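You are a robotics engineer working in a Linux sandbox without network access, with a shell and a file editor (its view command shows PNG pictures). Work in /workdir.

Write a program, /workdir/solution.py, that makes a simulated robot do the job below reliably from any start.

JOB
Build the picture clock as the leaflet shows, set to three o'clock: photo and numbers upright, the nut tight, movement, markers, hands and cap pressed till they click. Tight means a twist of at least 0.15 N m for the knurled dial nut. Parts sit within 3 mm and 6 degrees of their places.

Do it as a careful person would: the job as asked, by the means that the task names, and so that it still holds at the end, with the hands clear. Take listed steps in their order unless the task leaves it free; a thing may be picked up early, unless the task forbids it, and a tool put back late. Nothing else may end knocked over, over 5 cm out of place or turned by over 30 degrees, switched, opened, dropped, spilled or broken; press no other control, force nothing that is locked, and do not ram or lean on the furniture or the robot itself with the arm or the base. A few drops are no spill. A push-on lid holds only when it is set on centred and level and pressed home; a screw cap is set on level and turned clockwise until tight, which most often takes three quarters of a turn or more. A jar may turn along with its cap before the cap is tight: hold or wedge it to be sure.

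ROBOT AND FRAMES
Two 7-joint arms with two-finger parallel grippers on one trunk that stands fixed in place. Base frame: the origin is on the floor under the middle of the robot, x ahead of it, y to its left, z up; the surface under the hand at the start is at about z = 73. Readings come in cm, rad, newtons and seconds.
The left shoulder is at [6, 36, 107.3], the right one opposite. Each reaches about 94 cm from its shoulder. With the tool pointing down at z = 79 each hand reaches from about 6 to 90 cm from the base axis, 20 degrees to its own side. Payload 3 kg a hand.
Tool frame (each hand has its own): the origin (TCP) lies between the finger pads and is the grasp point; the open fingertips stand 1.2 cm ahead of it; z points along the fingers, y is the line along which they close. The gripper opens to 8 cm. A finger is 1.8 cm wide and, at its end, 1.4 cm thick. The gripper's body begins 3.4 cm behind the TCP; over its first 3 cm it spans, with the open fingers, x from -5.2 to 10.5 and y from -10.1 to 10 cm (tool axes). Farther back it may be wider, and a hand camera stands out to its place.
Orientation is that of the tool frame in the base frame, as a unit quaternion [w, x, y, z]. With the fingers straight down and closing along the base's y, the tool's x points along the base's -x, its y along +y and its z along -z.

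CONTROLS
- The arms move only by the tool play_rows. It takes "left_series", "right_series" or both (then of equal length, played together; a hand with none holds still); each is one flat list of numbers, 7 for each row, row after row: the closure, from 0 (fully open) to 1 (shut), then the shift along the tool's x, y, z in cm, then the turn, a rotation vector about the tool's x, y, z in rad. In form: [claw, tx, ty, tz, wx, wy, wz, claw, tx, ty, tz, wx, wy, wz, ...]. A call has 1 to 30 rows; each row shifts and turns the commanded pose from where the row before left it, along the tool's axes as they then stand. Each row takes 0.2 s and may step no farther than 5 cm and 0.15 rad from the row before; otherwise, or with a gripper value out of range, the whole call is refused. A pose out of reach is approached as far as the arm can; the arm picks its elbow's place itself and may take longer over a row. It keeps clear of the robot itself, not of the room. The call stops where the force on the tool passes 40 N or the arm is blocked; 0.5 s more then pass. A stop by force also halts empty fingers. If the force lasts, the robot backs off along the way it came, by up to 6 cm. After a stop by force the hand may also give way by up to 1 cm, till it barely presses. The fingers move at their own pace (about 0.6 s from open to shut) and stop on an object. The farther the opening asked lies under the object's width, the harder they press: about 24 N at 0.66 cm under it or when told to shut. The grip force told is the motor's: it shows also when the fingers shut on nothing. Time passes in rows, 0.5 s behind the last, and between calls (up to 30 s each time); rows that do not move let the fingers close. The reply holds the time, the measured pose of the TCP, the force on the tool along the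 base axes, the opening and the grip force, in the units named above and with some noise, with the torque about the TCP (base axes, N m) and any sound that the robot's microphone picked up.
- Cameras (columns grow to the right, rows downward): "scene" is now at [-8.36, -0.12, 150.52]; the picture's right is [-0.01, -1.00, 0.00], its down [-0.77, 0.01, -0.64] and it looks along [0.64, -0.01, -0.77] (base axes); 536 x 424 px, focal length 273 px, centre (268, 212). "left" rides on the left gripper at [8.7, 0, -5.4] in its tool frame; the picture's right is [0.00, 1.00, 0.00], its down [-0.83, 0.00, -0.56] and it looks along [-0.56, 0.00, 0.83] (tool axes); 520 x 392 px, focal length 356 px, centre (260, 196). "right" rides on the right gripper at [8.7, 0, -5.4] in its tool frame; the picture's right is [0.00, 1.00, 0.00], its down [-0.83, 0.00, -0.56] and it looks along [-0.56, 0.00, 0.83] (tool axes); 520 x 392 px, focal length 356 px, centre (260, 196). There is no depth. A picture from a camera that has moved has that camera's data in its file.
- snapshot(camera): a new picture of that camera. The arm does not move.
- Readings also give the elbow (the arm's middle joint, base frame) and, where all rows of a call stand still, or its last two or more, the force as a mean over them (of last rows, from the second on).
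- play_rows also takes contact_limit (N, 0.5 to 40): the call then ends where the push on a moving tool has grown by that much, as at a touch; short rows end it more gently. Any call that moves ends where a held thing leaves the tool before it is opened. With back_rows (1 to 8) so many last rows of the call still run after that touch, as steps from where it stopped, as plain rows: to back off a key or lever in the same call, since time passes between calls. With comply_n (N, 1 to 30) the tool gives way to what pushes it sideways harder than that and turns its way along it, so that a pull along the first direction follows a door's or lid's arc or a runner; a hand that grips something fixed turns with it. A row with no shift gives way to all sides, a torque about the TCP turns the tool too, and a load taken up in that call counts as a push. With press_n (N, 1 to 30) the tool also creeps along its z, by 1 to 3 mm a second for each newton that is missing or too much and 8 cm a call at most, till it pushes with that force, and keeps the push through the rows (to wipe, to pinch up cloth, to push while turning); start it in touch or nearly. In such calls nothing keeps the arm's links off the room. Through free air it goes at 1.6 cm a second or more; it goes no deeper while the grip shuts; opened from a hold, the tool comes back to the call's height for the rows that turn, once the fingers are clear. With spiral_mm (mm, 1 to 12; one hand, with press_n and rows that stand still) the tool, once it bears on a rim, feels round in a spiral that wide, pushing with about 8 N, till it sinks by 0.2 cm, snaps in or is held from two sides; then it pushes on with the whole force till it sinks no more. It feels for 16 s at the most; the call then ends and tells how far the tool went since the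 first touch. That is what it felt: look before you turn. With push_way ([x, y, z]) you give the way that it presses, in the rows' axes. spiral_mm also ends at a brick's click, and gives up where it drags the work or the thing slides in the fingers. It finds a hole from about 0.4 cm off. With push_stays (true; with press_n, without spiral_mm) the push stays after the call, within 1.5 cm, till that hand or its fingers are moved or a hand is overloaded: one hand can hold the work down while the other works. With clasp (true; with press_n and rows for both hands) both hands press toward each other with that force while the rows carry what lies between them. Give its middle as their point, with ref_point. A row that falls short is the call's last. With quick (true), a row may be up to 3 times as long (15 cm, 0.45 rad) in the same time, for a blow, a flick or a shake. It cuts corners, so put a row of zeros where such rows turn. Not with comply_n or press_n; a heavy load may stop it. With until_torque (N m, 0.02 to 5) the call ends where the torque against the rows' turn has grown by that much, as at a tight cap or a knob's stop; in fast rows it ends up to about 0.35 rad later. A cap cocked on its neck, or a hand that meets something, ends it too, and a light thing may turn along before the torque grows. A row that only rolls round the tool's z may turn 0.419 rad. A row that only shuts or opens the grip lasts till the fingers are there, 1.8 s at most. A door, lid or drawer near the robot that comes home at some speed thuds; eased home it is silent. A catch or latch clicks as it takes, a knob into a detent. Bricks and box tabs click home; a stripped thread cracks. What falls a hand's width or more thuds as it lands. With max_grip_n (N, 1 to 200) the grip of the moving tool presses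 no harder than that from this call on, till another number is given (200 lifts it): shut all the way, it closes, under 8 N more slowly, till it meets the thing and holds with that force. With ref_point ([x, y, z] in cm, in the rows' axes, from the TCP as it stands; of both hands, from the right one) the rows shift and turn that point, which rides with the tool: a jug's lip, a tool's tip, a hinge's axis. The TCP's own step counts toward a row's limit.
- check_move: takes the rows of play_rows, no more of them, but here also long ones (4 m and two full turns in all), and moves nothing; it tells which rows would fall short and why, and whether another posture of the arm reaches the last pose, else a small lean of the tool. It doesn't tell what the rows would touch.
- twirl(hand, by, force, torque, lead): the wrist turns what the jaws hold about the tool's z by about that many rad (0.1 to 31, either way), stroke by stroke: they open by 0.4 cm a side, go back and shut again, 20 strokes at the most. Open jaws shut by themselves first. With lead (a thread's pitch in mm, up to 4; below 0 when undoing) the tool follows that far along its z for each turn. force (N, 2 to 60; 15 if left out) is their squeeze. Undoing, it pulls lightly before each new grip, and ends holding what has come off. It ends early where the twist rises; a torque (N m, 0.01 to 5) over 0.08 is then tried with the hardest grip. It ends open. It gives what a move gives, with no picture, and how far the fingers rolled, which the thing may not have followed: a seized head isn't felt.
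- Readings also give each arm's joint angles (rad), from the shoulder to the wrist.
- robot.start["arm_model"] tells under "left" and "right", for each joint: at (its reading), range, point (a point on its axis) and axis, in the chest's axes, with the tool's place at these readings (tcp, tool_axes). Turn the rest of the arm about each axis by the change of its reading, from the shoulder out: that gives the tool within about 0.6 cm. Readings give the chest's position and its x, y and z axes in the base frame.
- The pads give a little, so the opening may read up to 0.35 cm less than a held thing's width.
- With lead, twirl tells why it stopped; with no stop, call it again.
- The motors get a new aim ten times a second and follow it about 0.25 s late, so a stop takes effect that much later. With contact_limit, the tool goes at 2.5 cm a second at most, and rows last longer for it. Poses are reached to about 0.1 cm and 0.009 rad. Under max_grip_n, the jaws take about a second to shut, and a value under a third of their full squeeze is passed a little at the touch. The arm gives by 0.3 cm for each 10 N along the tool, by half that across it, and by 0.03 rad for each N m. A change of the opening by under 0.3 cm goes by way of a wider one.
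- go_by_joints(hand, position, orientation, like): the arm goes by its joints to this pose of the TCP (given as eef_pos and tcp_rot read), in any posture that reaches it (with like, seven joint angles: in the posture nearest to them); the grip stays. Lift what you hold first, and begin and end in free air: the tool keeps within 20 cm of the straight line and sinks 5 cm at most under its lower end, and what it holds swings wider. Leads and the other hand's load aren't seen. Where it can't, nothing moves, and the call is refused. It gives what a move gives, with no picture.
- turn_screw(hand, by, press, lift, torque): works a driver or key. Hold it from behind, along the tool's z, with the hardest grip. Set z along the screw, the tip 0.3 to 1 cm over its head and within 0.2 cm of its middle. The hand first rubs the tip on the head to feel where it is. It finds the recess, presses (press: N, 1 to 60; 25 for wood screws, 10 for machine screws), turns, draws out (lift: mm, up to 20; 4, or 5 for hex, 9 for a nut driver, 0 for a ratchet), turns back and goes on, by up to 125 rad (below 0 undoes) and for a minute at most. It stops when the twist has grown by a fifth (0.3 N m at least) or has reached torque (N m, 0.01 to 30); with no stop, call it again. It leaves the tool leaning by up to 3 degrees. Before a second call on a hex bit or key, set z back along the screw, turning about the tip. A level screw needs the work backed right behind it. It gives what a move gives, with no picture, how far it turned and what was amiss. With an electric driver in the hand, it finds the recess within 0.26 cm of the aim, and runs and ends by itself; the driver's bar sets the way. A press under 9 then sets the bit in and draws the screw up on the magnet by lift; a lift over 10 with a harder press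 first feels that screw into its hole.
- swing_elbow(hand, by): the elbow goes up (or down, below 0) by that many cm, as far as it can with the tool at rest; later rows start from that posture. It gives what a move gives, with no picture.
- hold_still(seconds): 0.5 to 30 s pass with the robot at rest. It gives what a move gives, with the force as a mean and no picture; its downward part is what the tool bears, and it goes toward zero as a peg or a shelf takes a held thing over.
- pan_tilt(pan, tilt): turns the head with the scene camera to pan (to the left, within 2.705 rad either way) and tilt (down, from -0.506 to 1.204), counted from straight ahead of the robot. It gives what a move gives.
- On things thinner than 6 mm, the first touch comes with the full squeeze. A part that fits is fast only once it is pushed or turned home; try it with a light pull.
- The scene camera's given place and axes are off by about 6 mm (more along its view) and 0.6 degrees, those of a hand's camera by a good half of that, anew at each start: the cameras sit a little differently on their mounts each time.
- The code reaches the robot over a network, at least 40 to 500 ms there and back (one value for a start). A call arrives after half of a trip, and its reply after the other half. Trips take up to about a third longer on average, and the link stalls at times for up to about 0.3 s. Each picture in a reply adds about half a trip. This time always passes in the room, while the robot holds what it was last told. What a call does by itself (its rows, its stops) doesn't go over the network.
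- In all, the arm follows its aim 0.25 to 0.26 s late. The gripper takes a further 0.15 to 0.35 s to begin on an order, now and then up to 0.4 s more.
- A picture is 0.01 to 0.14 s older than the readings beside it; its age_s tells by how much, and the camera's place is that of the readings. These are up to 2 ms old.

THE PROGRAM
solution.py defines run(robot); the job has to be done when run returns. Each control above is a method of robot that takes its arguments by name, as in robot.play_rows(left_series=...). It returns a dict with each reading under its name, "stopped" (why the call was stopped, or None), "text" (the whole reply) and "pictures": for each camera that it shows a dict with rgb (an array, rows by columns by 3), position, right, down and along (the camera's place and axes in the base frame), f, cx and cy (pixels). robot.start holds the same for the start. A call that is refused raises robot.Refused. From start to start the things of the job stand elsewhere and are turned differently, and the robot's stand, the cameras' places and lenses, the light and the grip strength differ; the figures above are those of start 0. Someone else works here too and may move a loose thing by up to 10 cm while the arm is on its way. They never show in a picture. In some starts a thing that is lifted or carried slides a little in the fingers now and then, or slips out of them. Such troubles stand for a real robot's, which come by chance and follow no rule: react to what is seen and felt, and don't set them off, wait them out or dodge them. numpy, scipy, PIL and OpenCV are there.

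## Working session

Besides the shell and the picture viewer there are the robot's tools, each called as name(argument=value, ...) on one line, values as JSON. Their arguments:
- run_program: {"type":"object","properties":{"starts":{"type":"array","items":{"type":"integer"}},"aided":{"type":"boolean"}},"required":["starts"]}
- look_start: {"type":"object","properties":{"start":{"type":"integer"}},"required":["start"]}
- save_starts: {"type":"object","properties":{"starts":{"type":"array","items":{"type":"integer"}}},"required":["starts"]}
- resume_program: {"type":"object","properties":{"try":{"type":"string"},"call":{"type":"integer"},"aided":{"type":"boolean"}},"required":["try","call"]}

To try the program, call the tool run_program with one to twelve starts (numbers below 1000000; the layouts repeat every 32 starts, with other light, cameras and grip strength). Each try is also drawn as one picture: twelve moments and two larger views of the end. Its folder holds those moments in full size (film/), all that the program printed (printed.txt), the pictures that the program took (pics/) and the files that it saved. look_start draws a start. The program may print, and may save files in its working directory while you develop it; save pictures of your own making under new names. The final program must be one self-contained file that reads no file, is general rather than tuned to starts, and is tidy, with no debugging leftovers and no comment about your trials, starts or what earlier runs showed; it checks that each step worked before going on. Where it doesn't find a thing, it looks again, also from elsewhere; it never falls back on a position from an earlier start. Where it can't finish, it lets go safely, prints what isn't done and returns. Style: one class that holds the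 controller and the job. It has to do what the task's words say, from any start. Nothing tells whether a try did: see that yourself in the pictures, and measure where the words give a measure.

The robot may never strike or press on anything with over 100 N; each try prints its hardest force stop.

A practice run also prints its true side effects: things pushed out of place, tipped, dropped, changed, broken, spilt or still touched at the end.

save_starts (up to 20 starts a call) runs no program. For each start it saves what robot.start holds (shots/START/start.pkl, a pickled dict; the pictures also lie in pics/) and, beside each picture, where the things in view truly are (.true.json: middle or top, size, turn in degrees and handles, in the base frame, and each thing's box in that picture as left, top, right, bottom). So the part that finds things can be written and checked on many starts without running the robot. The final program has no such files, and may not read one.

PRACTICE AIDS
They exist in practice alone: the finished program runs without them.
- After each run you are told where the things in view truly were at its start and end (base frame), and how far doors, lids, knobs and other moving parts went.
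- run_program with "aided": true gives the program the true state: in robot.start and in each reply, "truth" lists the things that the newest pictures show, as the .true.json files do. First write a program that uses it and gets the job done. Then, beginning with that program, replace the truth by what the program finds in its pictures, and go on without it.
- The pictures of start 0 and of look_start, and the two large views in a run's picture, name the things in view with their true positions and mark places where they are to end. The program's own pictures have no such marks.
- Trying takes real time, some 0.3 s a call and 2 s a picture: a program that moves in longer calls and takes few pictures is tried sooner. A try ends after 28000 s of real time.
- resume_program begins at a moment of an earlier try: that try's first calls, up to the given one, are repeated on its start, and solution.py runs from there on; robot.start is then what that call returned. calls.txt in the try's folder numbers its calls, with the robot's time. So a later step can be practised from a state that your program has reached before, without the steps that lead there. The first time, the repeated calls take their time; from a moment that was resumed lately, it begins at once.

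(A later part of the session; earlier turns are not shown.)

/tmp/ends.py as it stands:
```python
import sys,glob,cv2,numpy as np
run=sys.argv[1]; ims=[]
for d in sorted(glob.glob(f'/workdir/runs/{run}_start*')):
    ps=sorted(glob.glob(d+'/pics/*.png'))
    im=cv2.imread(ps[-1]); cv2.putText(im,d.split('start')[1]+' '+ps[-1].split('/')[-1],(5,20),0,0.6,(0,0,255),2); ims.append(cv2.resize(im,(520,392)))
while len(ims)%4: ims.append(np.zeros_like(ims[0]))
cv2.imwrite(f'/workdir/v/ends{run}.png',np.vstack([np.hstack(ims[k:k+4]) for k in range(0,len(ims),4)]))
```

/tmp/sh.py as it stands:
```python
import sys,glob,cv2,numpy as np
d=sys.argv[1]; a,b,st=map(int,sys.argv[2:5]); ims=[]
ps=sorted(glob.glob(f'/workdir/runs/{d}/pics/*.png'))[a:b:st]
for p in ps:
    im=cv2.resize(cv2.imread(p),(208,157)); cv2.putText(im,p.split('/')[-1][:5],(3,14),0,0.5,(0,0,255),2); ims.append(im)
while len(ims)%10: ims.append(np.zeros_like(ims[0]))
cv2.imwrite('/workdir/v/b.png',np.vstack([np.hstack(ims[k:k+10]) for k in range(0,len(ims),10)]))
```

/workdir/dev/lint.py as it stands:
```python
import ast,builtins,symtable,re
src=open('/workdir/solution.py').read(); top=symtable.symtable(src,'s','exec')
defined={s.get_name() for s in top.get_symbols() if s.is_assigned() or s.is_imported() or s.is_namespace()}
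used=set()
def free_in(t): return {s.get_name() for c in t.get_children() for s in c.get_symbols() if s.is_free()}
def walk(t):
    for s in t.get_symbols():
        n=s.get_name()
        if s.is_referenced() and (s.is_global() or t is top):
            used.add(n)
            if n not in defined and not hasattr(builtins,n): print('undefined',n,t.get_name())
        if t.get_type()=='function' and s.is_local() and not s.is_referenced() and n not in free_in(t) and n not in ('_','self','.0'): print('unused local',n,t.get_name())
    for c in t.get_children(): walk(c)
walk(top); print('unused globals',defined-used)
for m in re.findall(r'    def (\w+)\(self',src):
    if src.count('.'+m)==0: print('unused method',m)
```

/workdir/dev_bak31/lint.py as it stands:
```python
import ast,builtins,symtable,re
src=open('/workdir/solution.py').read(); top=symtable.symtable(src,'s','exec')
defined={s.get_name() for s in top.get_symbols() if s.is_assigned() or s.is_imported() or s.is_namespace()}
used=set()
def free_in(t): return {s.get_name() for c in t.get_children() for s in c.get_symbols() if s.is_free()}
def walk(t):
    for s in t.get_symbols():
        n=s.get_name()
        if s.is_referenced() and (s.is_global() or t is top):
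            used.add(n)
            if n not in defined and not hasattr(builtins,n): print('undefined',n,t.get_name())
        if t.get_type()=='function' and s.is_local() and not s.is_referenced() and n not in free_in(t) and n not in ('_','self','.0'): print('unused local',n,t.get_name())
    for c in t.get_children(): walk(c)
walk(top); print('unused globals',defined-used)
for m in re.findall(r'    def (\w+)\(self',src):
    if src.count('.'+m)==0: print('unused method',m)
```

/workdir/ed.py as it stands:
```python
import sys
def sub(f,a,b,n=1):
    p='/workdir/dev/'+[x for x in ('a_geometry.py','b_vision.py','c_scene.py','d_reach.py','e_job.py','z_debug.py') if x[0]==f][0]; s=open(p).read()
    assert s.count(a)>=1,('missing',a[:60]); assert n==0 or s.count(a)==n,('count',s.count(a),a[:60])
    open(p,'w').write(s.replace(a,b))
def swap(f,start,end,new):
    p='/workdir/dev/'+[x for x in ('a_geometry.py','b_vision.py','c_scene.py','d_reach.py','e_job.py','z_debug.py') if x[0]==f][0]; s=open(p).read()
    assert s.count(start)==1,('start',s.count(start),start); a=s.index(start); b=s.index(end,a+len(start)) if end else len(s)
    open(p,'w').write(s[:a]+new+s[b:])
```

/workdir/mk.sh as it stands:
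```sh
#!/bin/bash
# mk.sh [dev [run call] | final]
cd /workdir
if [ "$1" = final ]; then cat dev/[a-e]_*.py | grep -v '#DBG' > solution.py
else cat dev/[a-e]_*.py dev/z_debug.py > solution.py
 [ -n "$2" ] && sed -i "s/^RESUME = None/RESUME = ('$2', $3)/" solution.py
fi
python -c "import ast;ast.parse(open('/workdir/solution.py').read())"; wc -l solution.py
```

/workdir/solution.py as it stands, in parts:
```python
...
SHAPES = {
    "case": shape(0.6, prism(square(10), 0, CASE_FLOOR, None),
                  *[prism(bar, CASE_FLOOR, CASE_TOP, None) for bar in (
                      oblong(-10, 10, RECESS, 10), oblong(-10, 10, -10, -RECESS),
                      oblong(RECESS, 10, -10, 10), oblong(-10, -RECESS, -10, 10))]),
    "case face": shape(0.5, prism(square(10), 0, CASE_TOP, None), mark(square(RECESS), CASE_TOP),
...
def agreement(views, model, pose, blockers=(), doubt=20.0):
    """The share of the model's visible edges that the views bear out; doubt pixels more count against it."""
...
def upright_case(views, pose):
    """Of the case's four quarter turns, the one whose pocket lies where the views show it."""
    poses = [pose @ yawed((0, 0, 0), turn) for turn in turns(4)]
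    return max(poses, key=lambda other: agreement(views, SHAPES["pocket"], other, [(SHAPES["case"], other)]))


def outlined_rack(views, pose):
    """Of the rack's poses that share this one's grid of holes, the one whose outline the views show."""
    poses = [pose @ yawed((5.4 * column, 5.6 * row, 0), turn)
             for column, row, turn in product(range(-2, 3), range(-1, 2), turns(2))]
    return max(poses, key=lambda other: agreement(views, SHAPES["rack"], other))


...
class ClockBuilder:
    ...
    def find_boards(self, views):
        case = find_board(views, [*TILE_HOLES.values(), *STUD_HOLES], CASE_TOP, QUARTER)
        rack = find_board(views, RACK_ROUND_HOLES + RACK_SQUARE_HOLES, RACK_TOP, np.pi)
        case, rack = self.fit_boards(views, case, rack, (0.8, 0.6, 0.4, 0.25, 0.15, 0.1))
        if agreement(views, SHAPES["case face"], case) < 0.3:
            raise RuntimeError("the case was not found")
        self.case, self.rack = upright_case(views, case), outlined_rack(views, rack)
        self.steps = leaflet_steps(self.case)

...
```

```bash
cd /workdir; timeout 250 python dev/q90.py 042 043 044 045 046 047 > /tmp/after.txt 2>&1; mkdir -p /tmp/old; cp v/final_047.py /tmp/old/solution.py; sed 's#sys.path.insert(0,./workdir.)#sys.path.insert(0,"/tmp/old")#' dev/q90.py > /tmp/old/q90.py; (cd /tmp/old; timeout 250 python q90.py 042 043 044 045 046 047 > /tmp/before.txt 2>&1); wc -l /tmp/before.txt /tmp/after.txt; diff /tmp/before.txt /tmp/after.txt; awk '{print $(NF-1), $0}' /tmp/after.txt | sort -n | head -4;  awk '{print $NF, $0}' /tmp/after.txt | sort -n | head -4
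```

```text
  66 /tmp/before.txt
  66 /tmp/after.txt
 132 total
58c58
< 047_start367 [65.95 -2.88] -90.0 0.37 0.86
---
> 047_start367 [65.94  2.52] -90.0 0.81 0.86
0.63 045_start347 [60.98 22.54] -89.9 0.63 0.63
0.65 044_start342 [57.97 21.65] -87.1 0.65 0.74
0.66 042_start320 [60.95 22.48] -89.9 0.66 0.74
0.66 047_start371 [61.05 22.49] -89.9 0.66 0.75
0.63 045_start347 [60.98 22.54] -89.9 0.63 0.63
0.67 042_start317 [60.99 22.5 ] -90.0 0.68 0.67
0.71 047_start372 [66.06 12.52] -90.0 0.73 0.71
0.72 042_start313 [66.08  7.52] -90.0 0.74 0.72
```

```bash
cd /workdir; python - <<'E'
from ed import *
sub('e','''        if agreement(views, SHAPES["case face"], case) < 0.3:
            raise RuntimeError("the case was not found")
        self.case, self.rack = upright_case(views, case), outlined_rack(views, rack)
''','''        rack = outlined_rack(views, rack)
        if min(agreement(views, SHAPES["case face"], case), agreement(views, SHAPES["rack"], rack)) < 0.3:
            raise RuntimeError("the case or the rack was not found")
        self.case, self.rack = upright_case(views, case), rack
''')
E
./mk.sh final; awk 'length>120' solution.py | wc -l; python dev/lint.py | grep -v "unused local"; timeout 250 python dev/q90.py 047 | cut -c1-80; grep -nE "DBG|log\(' |open\(|pickle|truth" solution.py; cp -r dev dev_bak32
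```

```text
2125 solution.py
0
unused globals {'run'}
unused method __init__
047_start365 [66.07  7.51] -90.0 0.76 0.88
047_start366 [61.   12.54] -89.9 0.75 0.83
047_start367 [65.94  2.52] -90.0 0.81 0.86
047_start368 [60.99  7.51] -90.1 0.76 0.77
047_start369 [60.99 22.55] -90.0 0.75 0.78
047_start370 [61.08  2.45] -89.9 0.76 0.88
047_start371 [61.05 22.49] -89.9 0.66 0.75
047_start372 [66.06 12.52] -90.0 0.73 0.71
047_start373 [71.05 12.45] -89.9 0.73 0.85
047_start374 [58.08 21.67] -87.1 0.7 0.84
047_start375 [61.03 12.46] -90.0 0.74 0.78
```

run_program(starts=[376,377,378,379,380,381,382,383,384,385,399])

```text
start 376: the program ran to its end; ended at 1212 s after 718 calls; force stops 0; side effects: none; picture: runs/048_start376/film.png
truly, at the start (base frame, cm): square clock case middle [66.7, -5.0, 74.8], turned -92.0 degrees; lake photo dial middle [40.1, -2.4, 73.7], turned -174.0 degrees; clock movement middle [55.2, -27.0, 76.1], turned 148.0 degrees; knurled dial nut middle [69.0, -30.7, 73.4], turned 135.0 degrees; number twelve tile middle [76.8, 14.9, 73.8], turned 144.0 degrees; number three tile middle [66.6, 30.6, 74.7], turned -90.0 degrees; number six tile middle [77.4, 27.7, 73.8], turned -146.0 degrees; number nine tile middle [82.6, 34.3, 73.8], turned -55.0 degrees; round hour stud middle [55.4, 14.4, 74.7], turned -90.0 degrees; round hour stud middle [56.2, 38.4, 73.8], turned 39.0 degrees; round hour stud middle [61.1, 35.9, 73.8], turned -3.0 degrees; round hour stud middle [78.0, 8.6, 73.8], turned -47.0 degrees; short hour hand middle [75.7, -37.4, 73.4], turned 158.0 degrees; long minute hand middle [76.6, -23.7, 73.4], turned -171.0 degrees; domed center cap middle [66.1, -20.7, 73.6], turned 12.0 degrees; short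 candle middle [61.0, 39.5, 77.4], turned -90.0 degrees
truly, at the end (base frame, cm): square clock case middle [66.0, -5.2, 74.8], turned -90.0 degrees; lake photo dial middle [64.7, -5.2, 76.0], turned -90.0 degrees; clock movement middle [64.0, -5.2, 76.7], turned -90.0 degrees; knurled dial nut middle [64.7, -5.2, 77.1], turned 140.0 degrees; number twelve tile middle [72.5, -5.3, 76.7], turned -90.0 degrees; number three tile middle [64.7, -13.0, 76.7], turned -90.0 degrees; number six tile middle [56.9, -5.2, 76.7], turned -90.0 degrees; number nine tile middle [64.8, 2.6, 76.7], turned -90.0 degrees; round hour stud middle [57.0, -0.7, 76.7], turned 85.0 degrees; round hour stud middle [60.3, 2.6, 76.7], turned -78.0 degrees; round hour stud middle [56.9, -9.7, 76.7], turned 156.0 degrees; round hour stud middle [60.2, -13.0, 76.7], turned 38.0 degrees; round hour stud middle [72.5, -9.8, 76.7], turned -142.0 degrees; round hour stud middle [72.6, -0.8, 76.7], turned -36.0 degrees; round hour stud middle [69.2, -13.1, 76.7], turned -63.0 degrees; short hour hand middle [64.7, -6.9, 78.0], turned -92.0 degrees
The clock is built and set to three o'clock.

start 377: the program ran to its end; ended at 1340 s after 737 calls; force stops 0; side effects: none; picture: runs/048_start377/film.png
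truly, at the start (base frame, cm): square clock case middle [70.1, -17.3, 74.8], turned -90.0 degrees; lake photo dial middle [50.9, -29.3, 73.7], turned -87.0 degrees; clock movement middle [49.8, -49.6, 76.1], turned -120.0 degrees; knurled dial nut middle [59.3, -40.5, 73.4], turned -130.0 degrees; number twelve tile middle [50.0, -9.5, 73.8], turned -87.0 degrees; number three tile middle [43.7, -6.4, 73.8], turned 143.0 degrees; number six tile middle [86.7, 15.0, 73.8], turned -122.0 degrees; number nine tile middle [79.5, 9.0, 73.8], turned 129.0 degrees; round hour stud middle [46.9, 14.5, 73.8], turned 37.0 degrees; round hour stud middle [77.8, 4.1, 73.8], turned 9.0 degrees; round hour stud middle [77.9, -3.3, 73.8], turned -63.0 degrees; round hour stud middle [71.8, -3.9, 73.8], turned 99.0 degrees; round hour stud middle [48.6, -0.7, 73.8], turned -65.0 degrees; round hour stud middle [81.9, 1.1, 73.8], turned -57.0 degrees; round hour stud middle [55.1, -9.0, 73.8], turned 49.0 degrees; short hour hand middle [77.2, -46.4, 73.4], turned -24.0 degrees
truly, at the end (base frame, cm): square clock case middle [69.6, -17.4, 74.8], turned -91.0 degrees; lake photo dial middle [68.4, -17.4, 76.0], turned -91.0 degrees; knurled dial nut middle [68.3, -17.4, 77.1], turned -115.0 degrees; number twelve tile middle [76.1, -17.5, 76.7], turned -91.0 degrees; number three tile middle [68.3, -25.2, 76.7], turned -91.0 degrees; number six tile middle [60.5, -17.3, 76.7], turned -91.0 degrees; number nine tile middle [68.4, -9.6, 76.7], turned -91.0 degrees; round hour stud middle [60.6, -12.8, 76.7], turned 63.0 degrees; round hour stud middle [72.9, -9.7, 76.7], turned -52.0 degrees; round hour stud middle [72.8, -25.3, 76.7], turned -81.0 degrees; round hour stud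 middle [63.9, -9.6, 76.7], turned 174.0 degrees; round hour stud middle [63.8, -25.2, 76.7], turned -78.0 degrees; round hour stud middle [76.1, -22.0, 76.7], turned -128.0 degrees; round hour stud middle [60.5, -21.8, 76.7], turned 81.0 degrees; short hour hand middle [68.3, -19.1, 78.0], turned -91.0 degrees; long minute hand middle [71.0, -17.4, 78.9], turned -89.0 degrees
Setback: the part is not where it was
The clock is built and set to three o'clock.

start 378: the program ran to its end; ended at 1491 s after 726 calls; force stops 0; side effects: none; picture: runs/048_start378/film.png
truly, at the start (base frame, cm): square clock case middle [70.0, -19.1, 74.8], turned -87.0 degrees; lake photo dial middle [68.7, -40.3, 73.7], turned -66.0 degrees; clock movement middle [82.4, -49.5, 76.1], turned 158.0 degrees; knurled dial nut middle [66.1, -61.0, 73.4], turned 135.0 degrees; number twelve tile middle [47.6, 1.8, 73.8], turned -85.0 degrees; number three tile middle [80.8, 22.2, 73.8], turned 72.0 degrees; number six tile middle [79.7, 9.9, 73.8], turned -167.0 degrees; number nine tile middle [50.9, 13.4, 73.8], turned 116.0 degrees; round hour stud middle [55.0, -30.5, 73.8], turned -36.0 degrees; round hour stud middle [54.5, -26.4, 73.8], turned 54.0 degrees; round hour stud middle [77.9, 4.9, 73.8], turned -12.0 degrees; round hour stud middle [78.7, 2.7, 73.8], turned 8.0 degrees; short hour hand middle [74.1, -54.8, 73.4], turned 73.0 degrees; long minute hand middle [41.5, -47.0, 73.4], turned 56.0 degrees; domed center cap middle [42.7, -39.8, 73.6], turned -131.0 degrees; marker rack middle [66.0, 7.5, 73.8], turned -90.0 degrees
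truly, at the end (base frame, cm): square clock case middle [69.5, -19.5, 74.8], turned -88.0 degrees; lake photo dial middle [68.2, -19.6, 76.0], turned -88.0 degrees; knurled dial nut middle [68.2, -19.6, 77.1], turned 151.0 degrees; number twelve tile middle [76.0, -19.3, 76.7], turned -87.0 degrees; number three tile middle [68.5, -27.4, 76.7], turned -88.0 degrees; number six tile middle [60.4, -19.9, 76.7], turned -88.0 degrees; number nine tile middle [67.9, -11.8, 76.7], turned -87.0 degrees; round hour stud middle [60.2, -15.4, 76.7], turned 50.0 degrees; round hour stud middle [64.0, -27.5, 76.7], turned -79.0 degrees; round hour stud middle [73.0, -27.2, 76.7], turned -147.0 degrees; round hour stud middle [60.6, -24.4, 76.7], turned 103.0 degrees; round hour stud middle [76.2, -23.8, 76.7], turned 142.0 degrees; round hour stud middle [72.4, -11.6, 76.7], turned -140.0 degrees; round hour stud middle [63.4, -12.0, 76.7], turned -105.0 degrees; short hour hand middle [68.2, -21.2, 78.0], turned -89.0 degrees; long minute hand middle [70.9, -19.5, 78.9], turned -88.0 degrees
Setback: the part is not where it was
The clock is built and set to three o'clock.

start 379: the program ran to its end; ended at 1293 s after 725 calls; force stops 0; side effects: none; picture: runs/048_start379/film.png
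truly, at the start (base frame, cm): square clock case middle [64.3, -3.0, 74.8], turned -90.0 degrees; lake photo dial middle [60.2, -22.4, 73.7], turned 111.0 degrees; clock movement middle [67.6, -35.5, 76.1], turned -7.0 degrees; number twelve tile middle [76.8, 24.3, 73.8], turned -6.0 degrees; number three tile middle [66.6, 30.6, 74.7], turned -90.0 degrees; number six tile middle [45.4, -0.7, 73.8], turned -4.0 degrees; number nine tile middle [72.9, 16.9, 73.8], turned 7.0 degrees; round hour stud middle [82.5, 25.3, 73.8], turned 165.0 degrees; round hour stud middle [74.7, 34.9, 73.8], turned -96.0 degrees; round hour stud middle [64.4, 9.6, 73.8], turned 127.0 degrees; round hour stud middle [49.5, 19.9, 73.8], turned -10.0 degrees; short hour hand middle [70.6, -22.9, 73.4], turned 82.0 degrees; long minute hand middle [38.4, -33.2, 73.4], turned 16.0 degrees; domed center cap middle [70.7, -41.5, 73.6], turned 67.0 degrees; short candle middle [61.0, 39.5, 77.4], turned -90.0 degrees; marker rack middle [61.0, 22.5, 73.8], turned -90.0 degrees
truly, at the end (base frame, cm): square clock case middle [63.9, -3.1, 74.8], turned -91.0 degrees; lake photo dial middle [62.6, -3.2, 76.0], turned -91.0 degrees; knurled dial nut middle [62.6, -3.1, 77.1], turned -37.0 degrees; number twelve tile middle [70.4, -3.2, 76.7], turned -91.0 degrees; number three tile middle [62.5, -10.9, 76.7], turned -91.0 degrees; number six tile middle [54.8, -3.0, 76.7], turned -91.0 degrees; number nine tile middle [62.7, 4.7, 76.7], turned -91.0 degrees; round hour stud middle [67.0, -11.0, 76.7], turned 60.0 degrees; round hour stud middle [58.0, -10.9, 76.7], turned 113.0 degrees; round hour stud middle [70.5, 1.3, 76.7], turned -39.0 degrees; round hour stud middle [54.9, 1.5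, 76.7], turned 142.0 degrees; round hour stud middle [58.2, 4.7, 76.7], turned 157.0 degrees; round hour stud middle [70.3, -7.7, 76.7], turned -166.0 degrees; round hour stud middle [67.2, 4.6, 76.7], turned -172.0 degrees; round hour stud middle [54.7, -7.5, 76.7], turned 20.0 degrees; short hour hand middle [62.6, -4.8, 78.0], turned -91.0 degrees
Setback: the part is not where it was
The clock is built and set to three o'clock.

start 380: the program ran to its end; ended at 1885 s after 942 calls; force stops 0; side effects: none; picture: runs/048_start380/film.png
truly, at the start (base frame, cm): square clock case middle [68.5, -22.4, 74.8], turned -90.0 degrees; lake photo dial middle [61.8, -40.8, 73.7], turned 175.0 degrees; clock movement middle [51.5, -60.0, 76.1], turned 138.0 degrees; knurled dial nut middle [45.8, -48.8, 73.4], turned 162.0 degrees; number twelve tile middle [54.3, -3.8, 73.8], turned 4.0 degrees; number three tile middle [84.3, 13.4, 73.8], turned 13.0 degrees; number six tile middle [79.6, -0.7, 73.8], turned 117.0 degrees; number nine tile middle [82.9, -8.5, 73.8], turned 168.0 degrees; round hour stud middle [69.3, -9.9, 73.8], turned 86.0 degrees; round hour stud middle [54.4, -16.0, 73.8], turned 125.0 degrees; round hour stud middle [45.7, -10.9, 73.8], turned 66.0 degrees; round hour stud middle [49.0, -14.8, 73.8], turned -5.0 degrees; round hour stud middle [79.4, 14.3, 73.8], turned 62.0 degrees; round hour stud middle [61.9, 18.7, 73.8], turned 126.0 degrees; round hour stud middle [54.6, 0.2, 73.8], turned 107.0 degrees; round hour stud middle [77.8, 4.4, 73.8], turned 115.0 degrees
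truly, at the end (base frame, cm): square clock case middle [68.0, -22.8, 74.8], turned -92.0 degrees; lake photo dial middle [66.7, -22.7, 76.0], turned -92.0 degrees; clock movement middle [66.1, -22.7, 76.7], turned -92.0 degrees; knurled dial nut middle [66.8, -22.8, 77.1], turned -111.0 degrees; number twelve tile middle [74.6, -23.0, 76.7], turned -92.0 degrees; number three tile middle [66.5, -30.5, 76.7], turned -91.0 degrees; number six tile middle [59.0, -22.5, 76.7], turned -92.0 degrees; number nine tile middle [67.0, -15.0, 76.7], turned -92.0 degrees; round hour stud middle [71.5, -15.1, 76.7], turned -7.0 degrees; round hour stud middle [74.4, -27.5, 76.7], turned -134.0 degrees; round hour stud middle [74.7, -18.5, 76.7], turned 107.0 degrees; round hour stud middle [58.8, -27.0, 76.7], turned 38.0 degrees; round hour stud middle [59.1, -18.0, 76.7], turned 72.0 degrees; round hour stud middle [71.0, -30.7, 76.7], turned 63.0 degrees; round hour stud middle [62.0, -30.4, 76.7], turned 59.0 degrees; round hour stud middle [62.5, -14.8, 76.7], turned 39.0 degrees
Setback: the part slipped out of the fingers
Setback: the part slipped out of the fingers
The clock is built and set to three o'clock.

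start 381: the program ran to its end; ended at 1293 s after 741 calls; force stops 0; side effects: none; picture: runs/048_start381/film.png
truly, at the start (base frame, cm): square clock case middle [65.7, -8.4, 74.8], turned -89.0 degrees; lake photo dial middle [43.5, -12.2, 73.7], turned -20.0 degrees; clock movement middle [57.1, -48.2, 76.1], turned 137.0 degrees; knurled dial nut middle [53.2, -28.7, 73.4], turned 57.0 degrees; number twelve tile middle [73.5, 18.1, 73.8], turned -106.0 degrees; number three tile middle [57.3, 7.6, 73.8], turned 88.0 degrees; number six tile middle [37.5, 11.1, 73.8], turned -51.0 degrees; number nine tile middle [60.9, 5.7, 73.8], turned 165.0 degrees; round hour stud middle [74.6, 25.3, 73.8], turned 165.0 degrees; round hour stud middle [53.3, 7.8, 73.8], turned 178.0 degrees; round hour stud middle [74.1, 8.3, 73.8], turned -19.0 degrees; round hour stud middle [69.4, 7.1, 73.8], turned 58.0 degrees; short hour hand middle [82.6, -35.7, 73.4], turned 133.0 degrees; long minute hand middle [71.7, -29.5, 73.4], turned -119.0 degrees; domed center cap middle [76.9, -37.7, 73.6], turned 154.0 degrees; marker rack middle [61.0, 22.5, 73.8], turned -90.0 degrees
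truly, at the end (base frame, cm): square clock case middle [65.1, -8.7, 74.8], turned -90.0 degrees; lake photo dial middle [63.7, -8.7, 76.0], turned -90.0 degrees; clock movement middle [63.1, -8.7, 76.7], turned -90.0 degrees; knurled dial nut middle [63.8, -8.7, 77.1], turned 62.0 degrees; number twelve tile middle [71.6, -8.7, 76.7], turned -89.0 degrees; number three tile middle [63.8, -16.5, 76.7], turned -91.0 degrees; number six tile middle [56.0, -8.7, 76.7], turned -91.0 degrees; number nine tile middle [63.8, -0.9, 76.7], turned -89.0 degrees; round hour stud middle [68.3, -0.9, 76.7], turned 65.0 degrees; round hour stud middle [71.6, -4.2, 76.7], turned 60.0 degrees; round hour stud middle [59.3, -16.5, 76.7], turned 163.0 degrees; round hour stud middle [56.0, -4.2, 76.7], turned -3.0 degrees; round hour stud middle [56.0, -13.2, 76.7], turned -85.0 degrees; round hour stud middle [68.3, -16.5, 76.7], turned -125.0 degrees; round hour stud middle [71.6, -13.2, 76.7], turned 177.0 degrees; short hour hand middle [63.8, -10.3, 78.0], turned -90.0 degrees
The clock is built and set to three o'clock.

start 382: the program ran to its end; ended at 1253 s after 758 calls; force stops 0; side effects: none; picture: runs/048_start382/film.png
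truly, at the start (base frame, cm): square clock case middle [69.3, -8.0, 74.8], turned -90.0 degrees; lake photo dial middle [68.1, -27.7, 73.7], turned -10.0 degrees; clock movement middle [59.9, -43.9, 76.1], turned 39.0 degrees; knurled dial nut middle [51.2, -9.6, 73.4], turned 7.0 degrees; number twelve tile middle [70.4, 35.3, 73.8], turned -88.0 degrees; number three tile middle [44.5, 19.8, 73.8], turned -175.0 degrees; number six tile middle [48.4, 4.4, 73.8], turned 103.0 degrees; number nine tile middle [79.6, 17.0, 73.8], turned -163.0 degrees; round hour stud middle [83.1, 12.3, 73.8], turned 99.0 degrees; round hour stud middle [61.6, 30.9, 73.8], turned 39.0 degrees; round hour stud middle [46.6, 11.7, 73.8], turned 77.0 degrees; round hour stud middle [48.7, -5.0, 73.8], turned -18.0 degrees; round hour stud middle [49.7, -0.5, 73.8], turned 6.0 degrees; round hour stud middle [78.7, 5.0, 73.8], turned -121.0 degrees; round hour stud middle [83.4, 8.1, 73.8], turned -148.0 degrees; round hour stud middle [79.6, -25.9, 73.8], turned -81.0 degrees
truly, at the end (base frame, cm): square clock case middle [69.2, -8.2, 74.8], turned -90.0 degrees; lake photo dial middle [67.8, -8.1, 76.0], turned -90.0 degrees; clock movement middle [67.2, -8.1, 76.7], turned -90.0 degrees; knurled dial nut middle [67.9, -8.1, 77.1], turned -4.0 degrees; number twelve tile middle [75.7, -8.2, 76.7], turned -90.0 degrees; number three tile middle [67.8, -15.9, 76.7], turned -89.0 degrees; number six tile middle [60.1, -8.1, 76.7], turned -90.0 degrees; number nine tile middle [67.9, -0.3, 76.7], turned -90.0 degrees; round hour stud middle [63.4, -0.3, 76.7], turned -35.0 degrees; round hour stud middle [72.4, -0.4, 76.7], turned -22.0 degrees; round hour stud middle [75.7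, -3.7, 76.7], turned 123.0 degrees; round hour stud middle [72.3, -16.0, 76.7], turned -45.0 degrees; round hour stud middle [60.1, -3.6, 76.7], turned 36.0 degrees; round hour stud middle [75.7, -12.7, 76.7], turned 162.0 degrees; round hour stud middle [60.1, -12.6, 76.8], turned -163.0 degrees; round hour stud middle [63.3, -15.9, 76.7], turned -81.0 degrees
The clock is built and set to three o'clock.

start 383: the program ran to its end; ended at 1193 s after 672 calls; force stops 0; side effects: none; picture: runs/048_start383/film.png
truly, at the start (base frame, cm): square clock case middle [64.3, -3.0, 74.8], turned -90.0 degrees; lake photo dial middle [39.8, -11.7, 73.7], turned 148.0 degrees; clock movement middle [74.1, -24.8, 76.1], turned 8.0 degrees; knurled dial nut middle [65.5, -45.0, 73.4], turned -57.0 degrees; number twelve tile middle [76.8, 28.2, 73.8], turned 159.0 degrees; number three tile middle [85.0, 21.6, 73.8], turned 144.0 degrees; number six tile middle [40.4, 10.7, 73.8], turned 124.0 degrees; number nine tile middle [47.5, 13.4, 73.8], turned 96.0 degrees; round hour stud middle [76.7, 32.9, 73.8], turned -55.0 degrees; round hour stud middle [72.6, 14.0, 73.8], turned 150.0 degrees; round hour stud middle [71.9, 24.1, 73.8], turned 23.0 degrees; round hour stud middle [62.6, 9.3, 73.8], turned -157.0 degrees; round hour stud middle [78.2, 14.3, 73.8], turned -11.0 degrees; short hour hand middle [56.6, -41.8, 73.4], turned -87.0 degrees; long minute hand middle [61.6, -29.0, 73.4], turned 126.0 degrees; domed center cap middle [59.0, -18.7, 73.6], turned -163.0 degrees
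truly, at the end (base frame, cm): square clock case middle [64.4, -3.5, 74.8], turned -91.0 degrees; lake photo dial middle [63.1, -3.6, 76.0], turned -91.0 degrees; knurled dial nut middle [63.1, -3.5, 77.1], turned -38.0 degrees; number twelve tile middle [70.9, -3.6, 76.7], turned -91.0 degrees; number three tile middle [63.0, -11.3, 76.7], turned -90.0 degrees; number six tile middle [55.3, -3.4, 76.7], turned -91.0 degrees; number nine tile middle [63.2, 4.3, 76.7], turned -90.0 degrees; round hour stud middle [70.9, 0.9, 76.7], turned -117.0 degrees; round hour stud middle [67.5, -11.4, 76.7], turned 0.0 degrees; round hour stud middle [67.7, 4.2, 76.7], turned 10.0 degrees; round hour stud middle [58.5, -11.3, 76.7], turned -158.0 degrees; round hour stud middle [58.7, 4.3, 76.7], turned 30.0 degrees; round hour stud middle [70.8, -8.1, 76.7], turned -159.0 degrees; round hour stud middle [55.2, -7.9, 76.7], turned -58.0 degrees; round hour stud middle [55.3, 1.1, 76.7], turned -73.0 degrees; short hour hand middle [63.1, -5.2, 78.0], turned -90.0 degrees
The clock is built and set to three o'clock.

start 384: the program ran to its end; ended at 1122 s after 675 calls; force stops 0; side effects: none; picture: runs/048_start384/film.png
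truly, at the start (base frame, cm): square clock case middle [65.3, -3.7, 74.8], turned 97.0 degrees; lake photo dial middle [79.2, -43.1, 73.7], turned 27.0 degrees; clock movement middle [73.4, -24.0, 76.1], turned 45.0 degrees; knurled dial nut middle [52.1, -32.9, 73.4], turned 45.0 degrees; number twelve tile middle [76.4, 20.7, 73.8], turned 66.0 degrees; number three tile middle [47.8, 17.7, 73.8], turned 157.0 degrees; number six tile middle [49.8, 8.1, 73.8], turned -4.0 degrees; number nine tile middle [71.4, 23.8, 73.8], turned -58.0 degrees; round hour stud middle [45.3, 3.2, 73.8], turned -69.0 degrees; round hour stud middle [75.3, 11.2, 73.8], turned -85.0 degrees; round hour stud middle [80.1, 33.6, 73.8], turned -132.0 degrees; round hour stud middle [82.3, 23.0, 73.8], turned -112.0 degrees; round hour stud middle [71.6, 10.5, 73.8], turned 77.0 degrees; short hour hand middle [63.6, -27.4, 73.4], turned -112.0 degrees; long minute hand middle [40.6, -29.5, 73.4], turned 135.0 degrees; domed center cap middle [58.4, -35.9, 73.6], turned 178.0 degrees
truly, at the end (base frame, cm): square clock case middle [64.5, -3.7, 74.8], turned 95.0 degrees; lake photo dial middle [65.8, -3.6, 76.0], turned 95.0 degrees; clock movement middle [66.5, -3.6, 76.7], turned 94.0 degrees; knurled dial nut middle [65.8, -3.6, 77.1], turned 123.0 degrees; number twelve tile middle [58.0, -4.2, 76.7], turned 94.0 degrees; number three tile middle [65.1, 4.2, 76.7], turned 95.0 degrees; number six tile middle [73.5, -3.0, 76.7], turned 95.0 degrees; number nine tile middle [66.4, -11.4, 76.7], turned 94.0 degrees; round hour stud middle [73.2, 1.5, 76.7], turned 10.0 degrees; round hour stud middle [73.9, -7.5, 76.7], turned -146.0 degrees; round hour stud middle [61.9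, -11.7, 76.7], turned -127.0 degrees; round hour stud middle [69.6, 4.5, 76.7], turned -70.0 degrees; round hour stud middle [70.9, -11.0, 76.7], turned 25.0 degrees; round hour stud middle [58.3, -8.7, 76.7], turned 168.0 degrees; short hour hand middle [65.7, -2.0, 78.0], turned 93.0 degrees; long minute hand middle [63.1, -3.8, 78.9], turned 95.0 degrees
The clock is built and set to three o'clock.

start 385: the program ran to its end; ended at 1325 s after 747 calls; force stops 0; side effects: none; picture: runs/048_start385/film.png
truly, at the start (base frame, cm): square clock case middle [70.7, -13.1, 74.8], turned -91.0 degrees; lake photo dial middle [69.0, -31.5, 73.7], turned -92.0 degrees; clock movement middle [61.6, -44.7, 76.1], turned -75.0 degrees; knurled dial nut middle [79.8, -33.6, 73.4], turned 18.0 degrees; number twelve tile middle [46.9, 16.6, 73.8], turned -57.0 degrees; number three tile middle [54.7, 7.7, 73.8], turned -166.0 degrees; number six tile middle [51.4, -22.1, 73.8], turned -21.0 degrees; number nine tile middle [52.9, -12.5, 73.8], turned 106.0 degrees; round hour stud middle [64.9, 0.9, 73.8], turned 0.0 degrees; round hour stud middle [48.6, -16.1, 73.8], turned 114.0 degrees; round hour stud middle [71.1, 28.2, 73.8], turned -78.0 degrees; round hour stud middle [79.0, 25.2, 73.8], turned 4.0 degrees; round hour stud middle [71.5, 26.6, 73.8], turned 146.0 degrees; round hour stud middle [61.2, 27.3, 73.8], turned 54.0 degrees; short hour hand middle [73.1, -55.9, 73.4], turned 8.0 degrees; long minute hand middle [76.0, -44.0, 73.4], turned -49.0 degrees
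truly, at the end (base frame, cm): square clock case middle [70.2, -13.4, 74.8], turned -92.0 degrees; lake photo dial middle [68.9, -13.4, 76.0], turned -92.0 degrees; knurled dial nut middle [69.0, -13.4, 77.1], turned 36.0 degrees; number twelve tile middle [76.7, -13.6, 76.7], turned -92.0 degrees; number three tile middle [68.7, -21.2, 76.7], turned -92.0 degrees; number six tile middle [61.2, -13.2, 76.7], turned -91.0 degrees; number nine tile middle [69.2, -5.6, 76.7], turned -91.0 degrees; round hour stud middle [61.0, -17.7, 76.7], turned -47.0 degrees; round hour stud middle [73.2, -21.3, 76.7], turned 51.0 degrees; round hour stud middle [73.7, -5.7, 76.7], turned 146.0 degrees; round hour stud middle [61.3, -8.7, 76.7], turned -25.0 degrees; round hour stud middle [76.6, -18.1, 76.7], turned -144.0 degrees; round hour stud middle [64.7, -5.5, 76.7], turned 2.0 degrees; round hour stud middle [64.2, -21.1, 76.7], turned -39.0 degrees; short hour hand middle [68.9, -15.0, 78.0], turned -91.0 degrees; long minute hand middle [71.6, -13.4, 78.9], turned -91.0 degrees
Setback: the arm can't rise
Setback: the arm can't rise
Setback: the arm can't rise
Setback: the arm can't rise
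The clock is built and set to three o'clock.

start 399: the program ran to its end; ended at 1184 s after 690 calls; force stops 0; side effects: none; picture: runs/048_start399/film.png
truly, at the start (base frame, cm): square clock case middle [70.3, -22.0, 74.8], turned -89.0 degrees; lake photo dial middle [66.6, -43.8, 73.7], turned -166.0 degrees; clock movement middle [73.6, -59.7, 76.1], turned -87.0 degrees; knurled dial nut middle [77.2, -47.9, 73.4], turned -115.0 degrees; number twelve tile middle [53.8, 6.0, 73.8], turned -44.0 degrees; number nine tile middle [48.1, 3.0, 73.8], turned 118.0 degrees; round hour stud middle [53.3, -19.1, 73.8], turned -163.0 degrees; short hour hand middle [53.4, -33.0, 73.4], turned -128.0 degrees; long minute hand middle [83.6, -53.2, 73.4], turned -147.0 degrees; domed center cap middle [54.7, -52.0, 73.6], turned 37.0 degrees; drip pan middle [57.0, 44.5, 73.5], turned -90.0 degrees; finial foot middle [57.0, 35.5, 73.9], turned -90.0 degrees; three-rod base middle [70.0, 56.5, 82.0], turned -90.0 degrees; ball bead middle [66.0, 35.5, 74.4], turned -90.0 degrees; round foot middle [57.0, 27.5, 73.9], turned -90.0 degrees; round foot middle [57.0, 85.5, 73.9], turned -90.0 degrees
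truly, at the end (base frame, cm): square clock case middle [69.7, -22.5, 74.8], turned -91.0 degrees; lake photo dial middle [68.4, -22.4, 76.0], turned -91.0 degrees; knurled dial nut middle [68.4, -22.4, 77.1], turned -178.0 degrees; number twelve tile middle [76.2, -22.6, 76.7], turned -92.0 degrees; number three tile middle [68.2, -30.2, 76.7], turned -91.0 degrees; number six tile middle [60.6, -22.3, 76.7], turned -91.0 degrees; number nine tile middle [68.6, -14.6, 76.7], turned -92.0 degrees; round hour stud middle [60.7, -17.8, 76.7], turned -21.0 degrees; round hour stud middle [73.1, -14.7, 76.7], turned 68.0 degrees; round hour stud middle [76.3, -18.1, 76.7], turned 150.0 degrees; round hour stud middle [76.1, -27.1, 76.7], turned 147.0 degrees; round hour stud middle [60.5, -26.7, 76.7], turned 121.0 degrees; round hour stud middle [72.7, -30.3, 76.7], turned 15.0 degrees; round hour stud middle [63.7, -30.1, 76.7], turned 46.0 degrees; round hour stud middle [64.1, -14.5, 76.7], turned 10.0 degrees; short hour hand middle [68.4, -24.1, 78.0], turned -91.0 degrees
The clock is built and set to three o'clock.
```

```bash
cd /workdir; cp solution.py v/final_048.py; python /tmp/ends.py 048; python /tmp/sh.py 048_start385 38 200 2; awk '{print $4}' runs/048_start385/calls.txt | uniq -c | awk '{n+=$1; if($1>14) print n-$1+1, n, $2}'
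```

```text
530 551 play_rows
```

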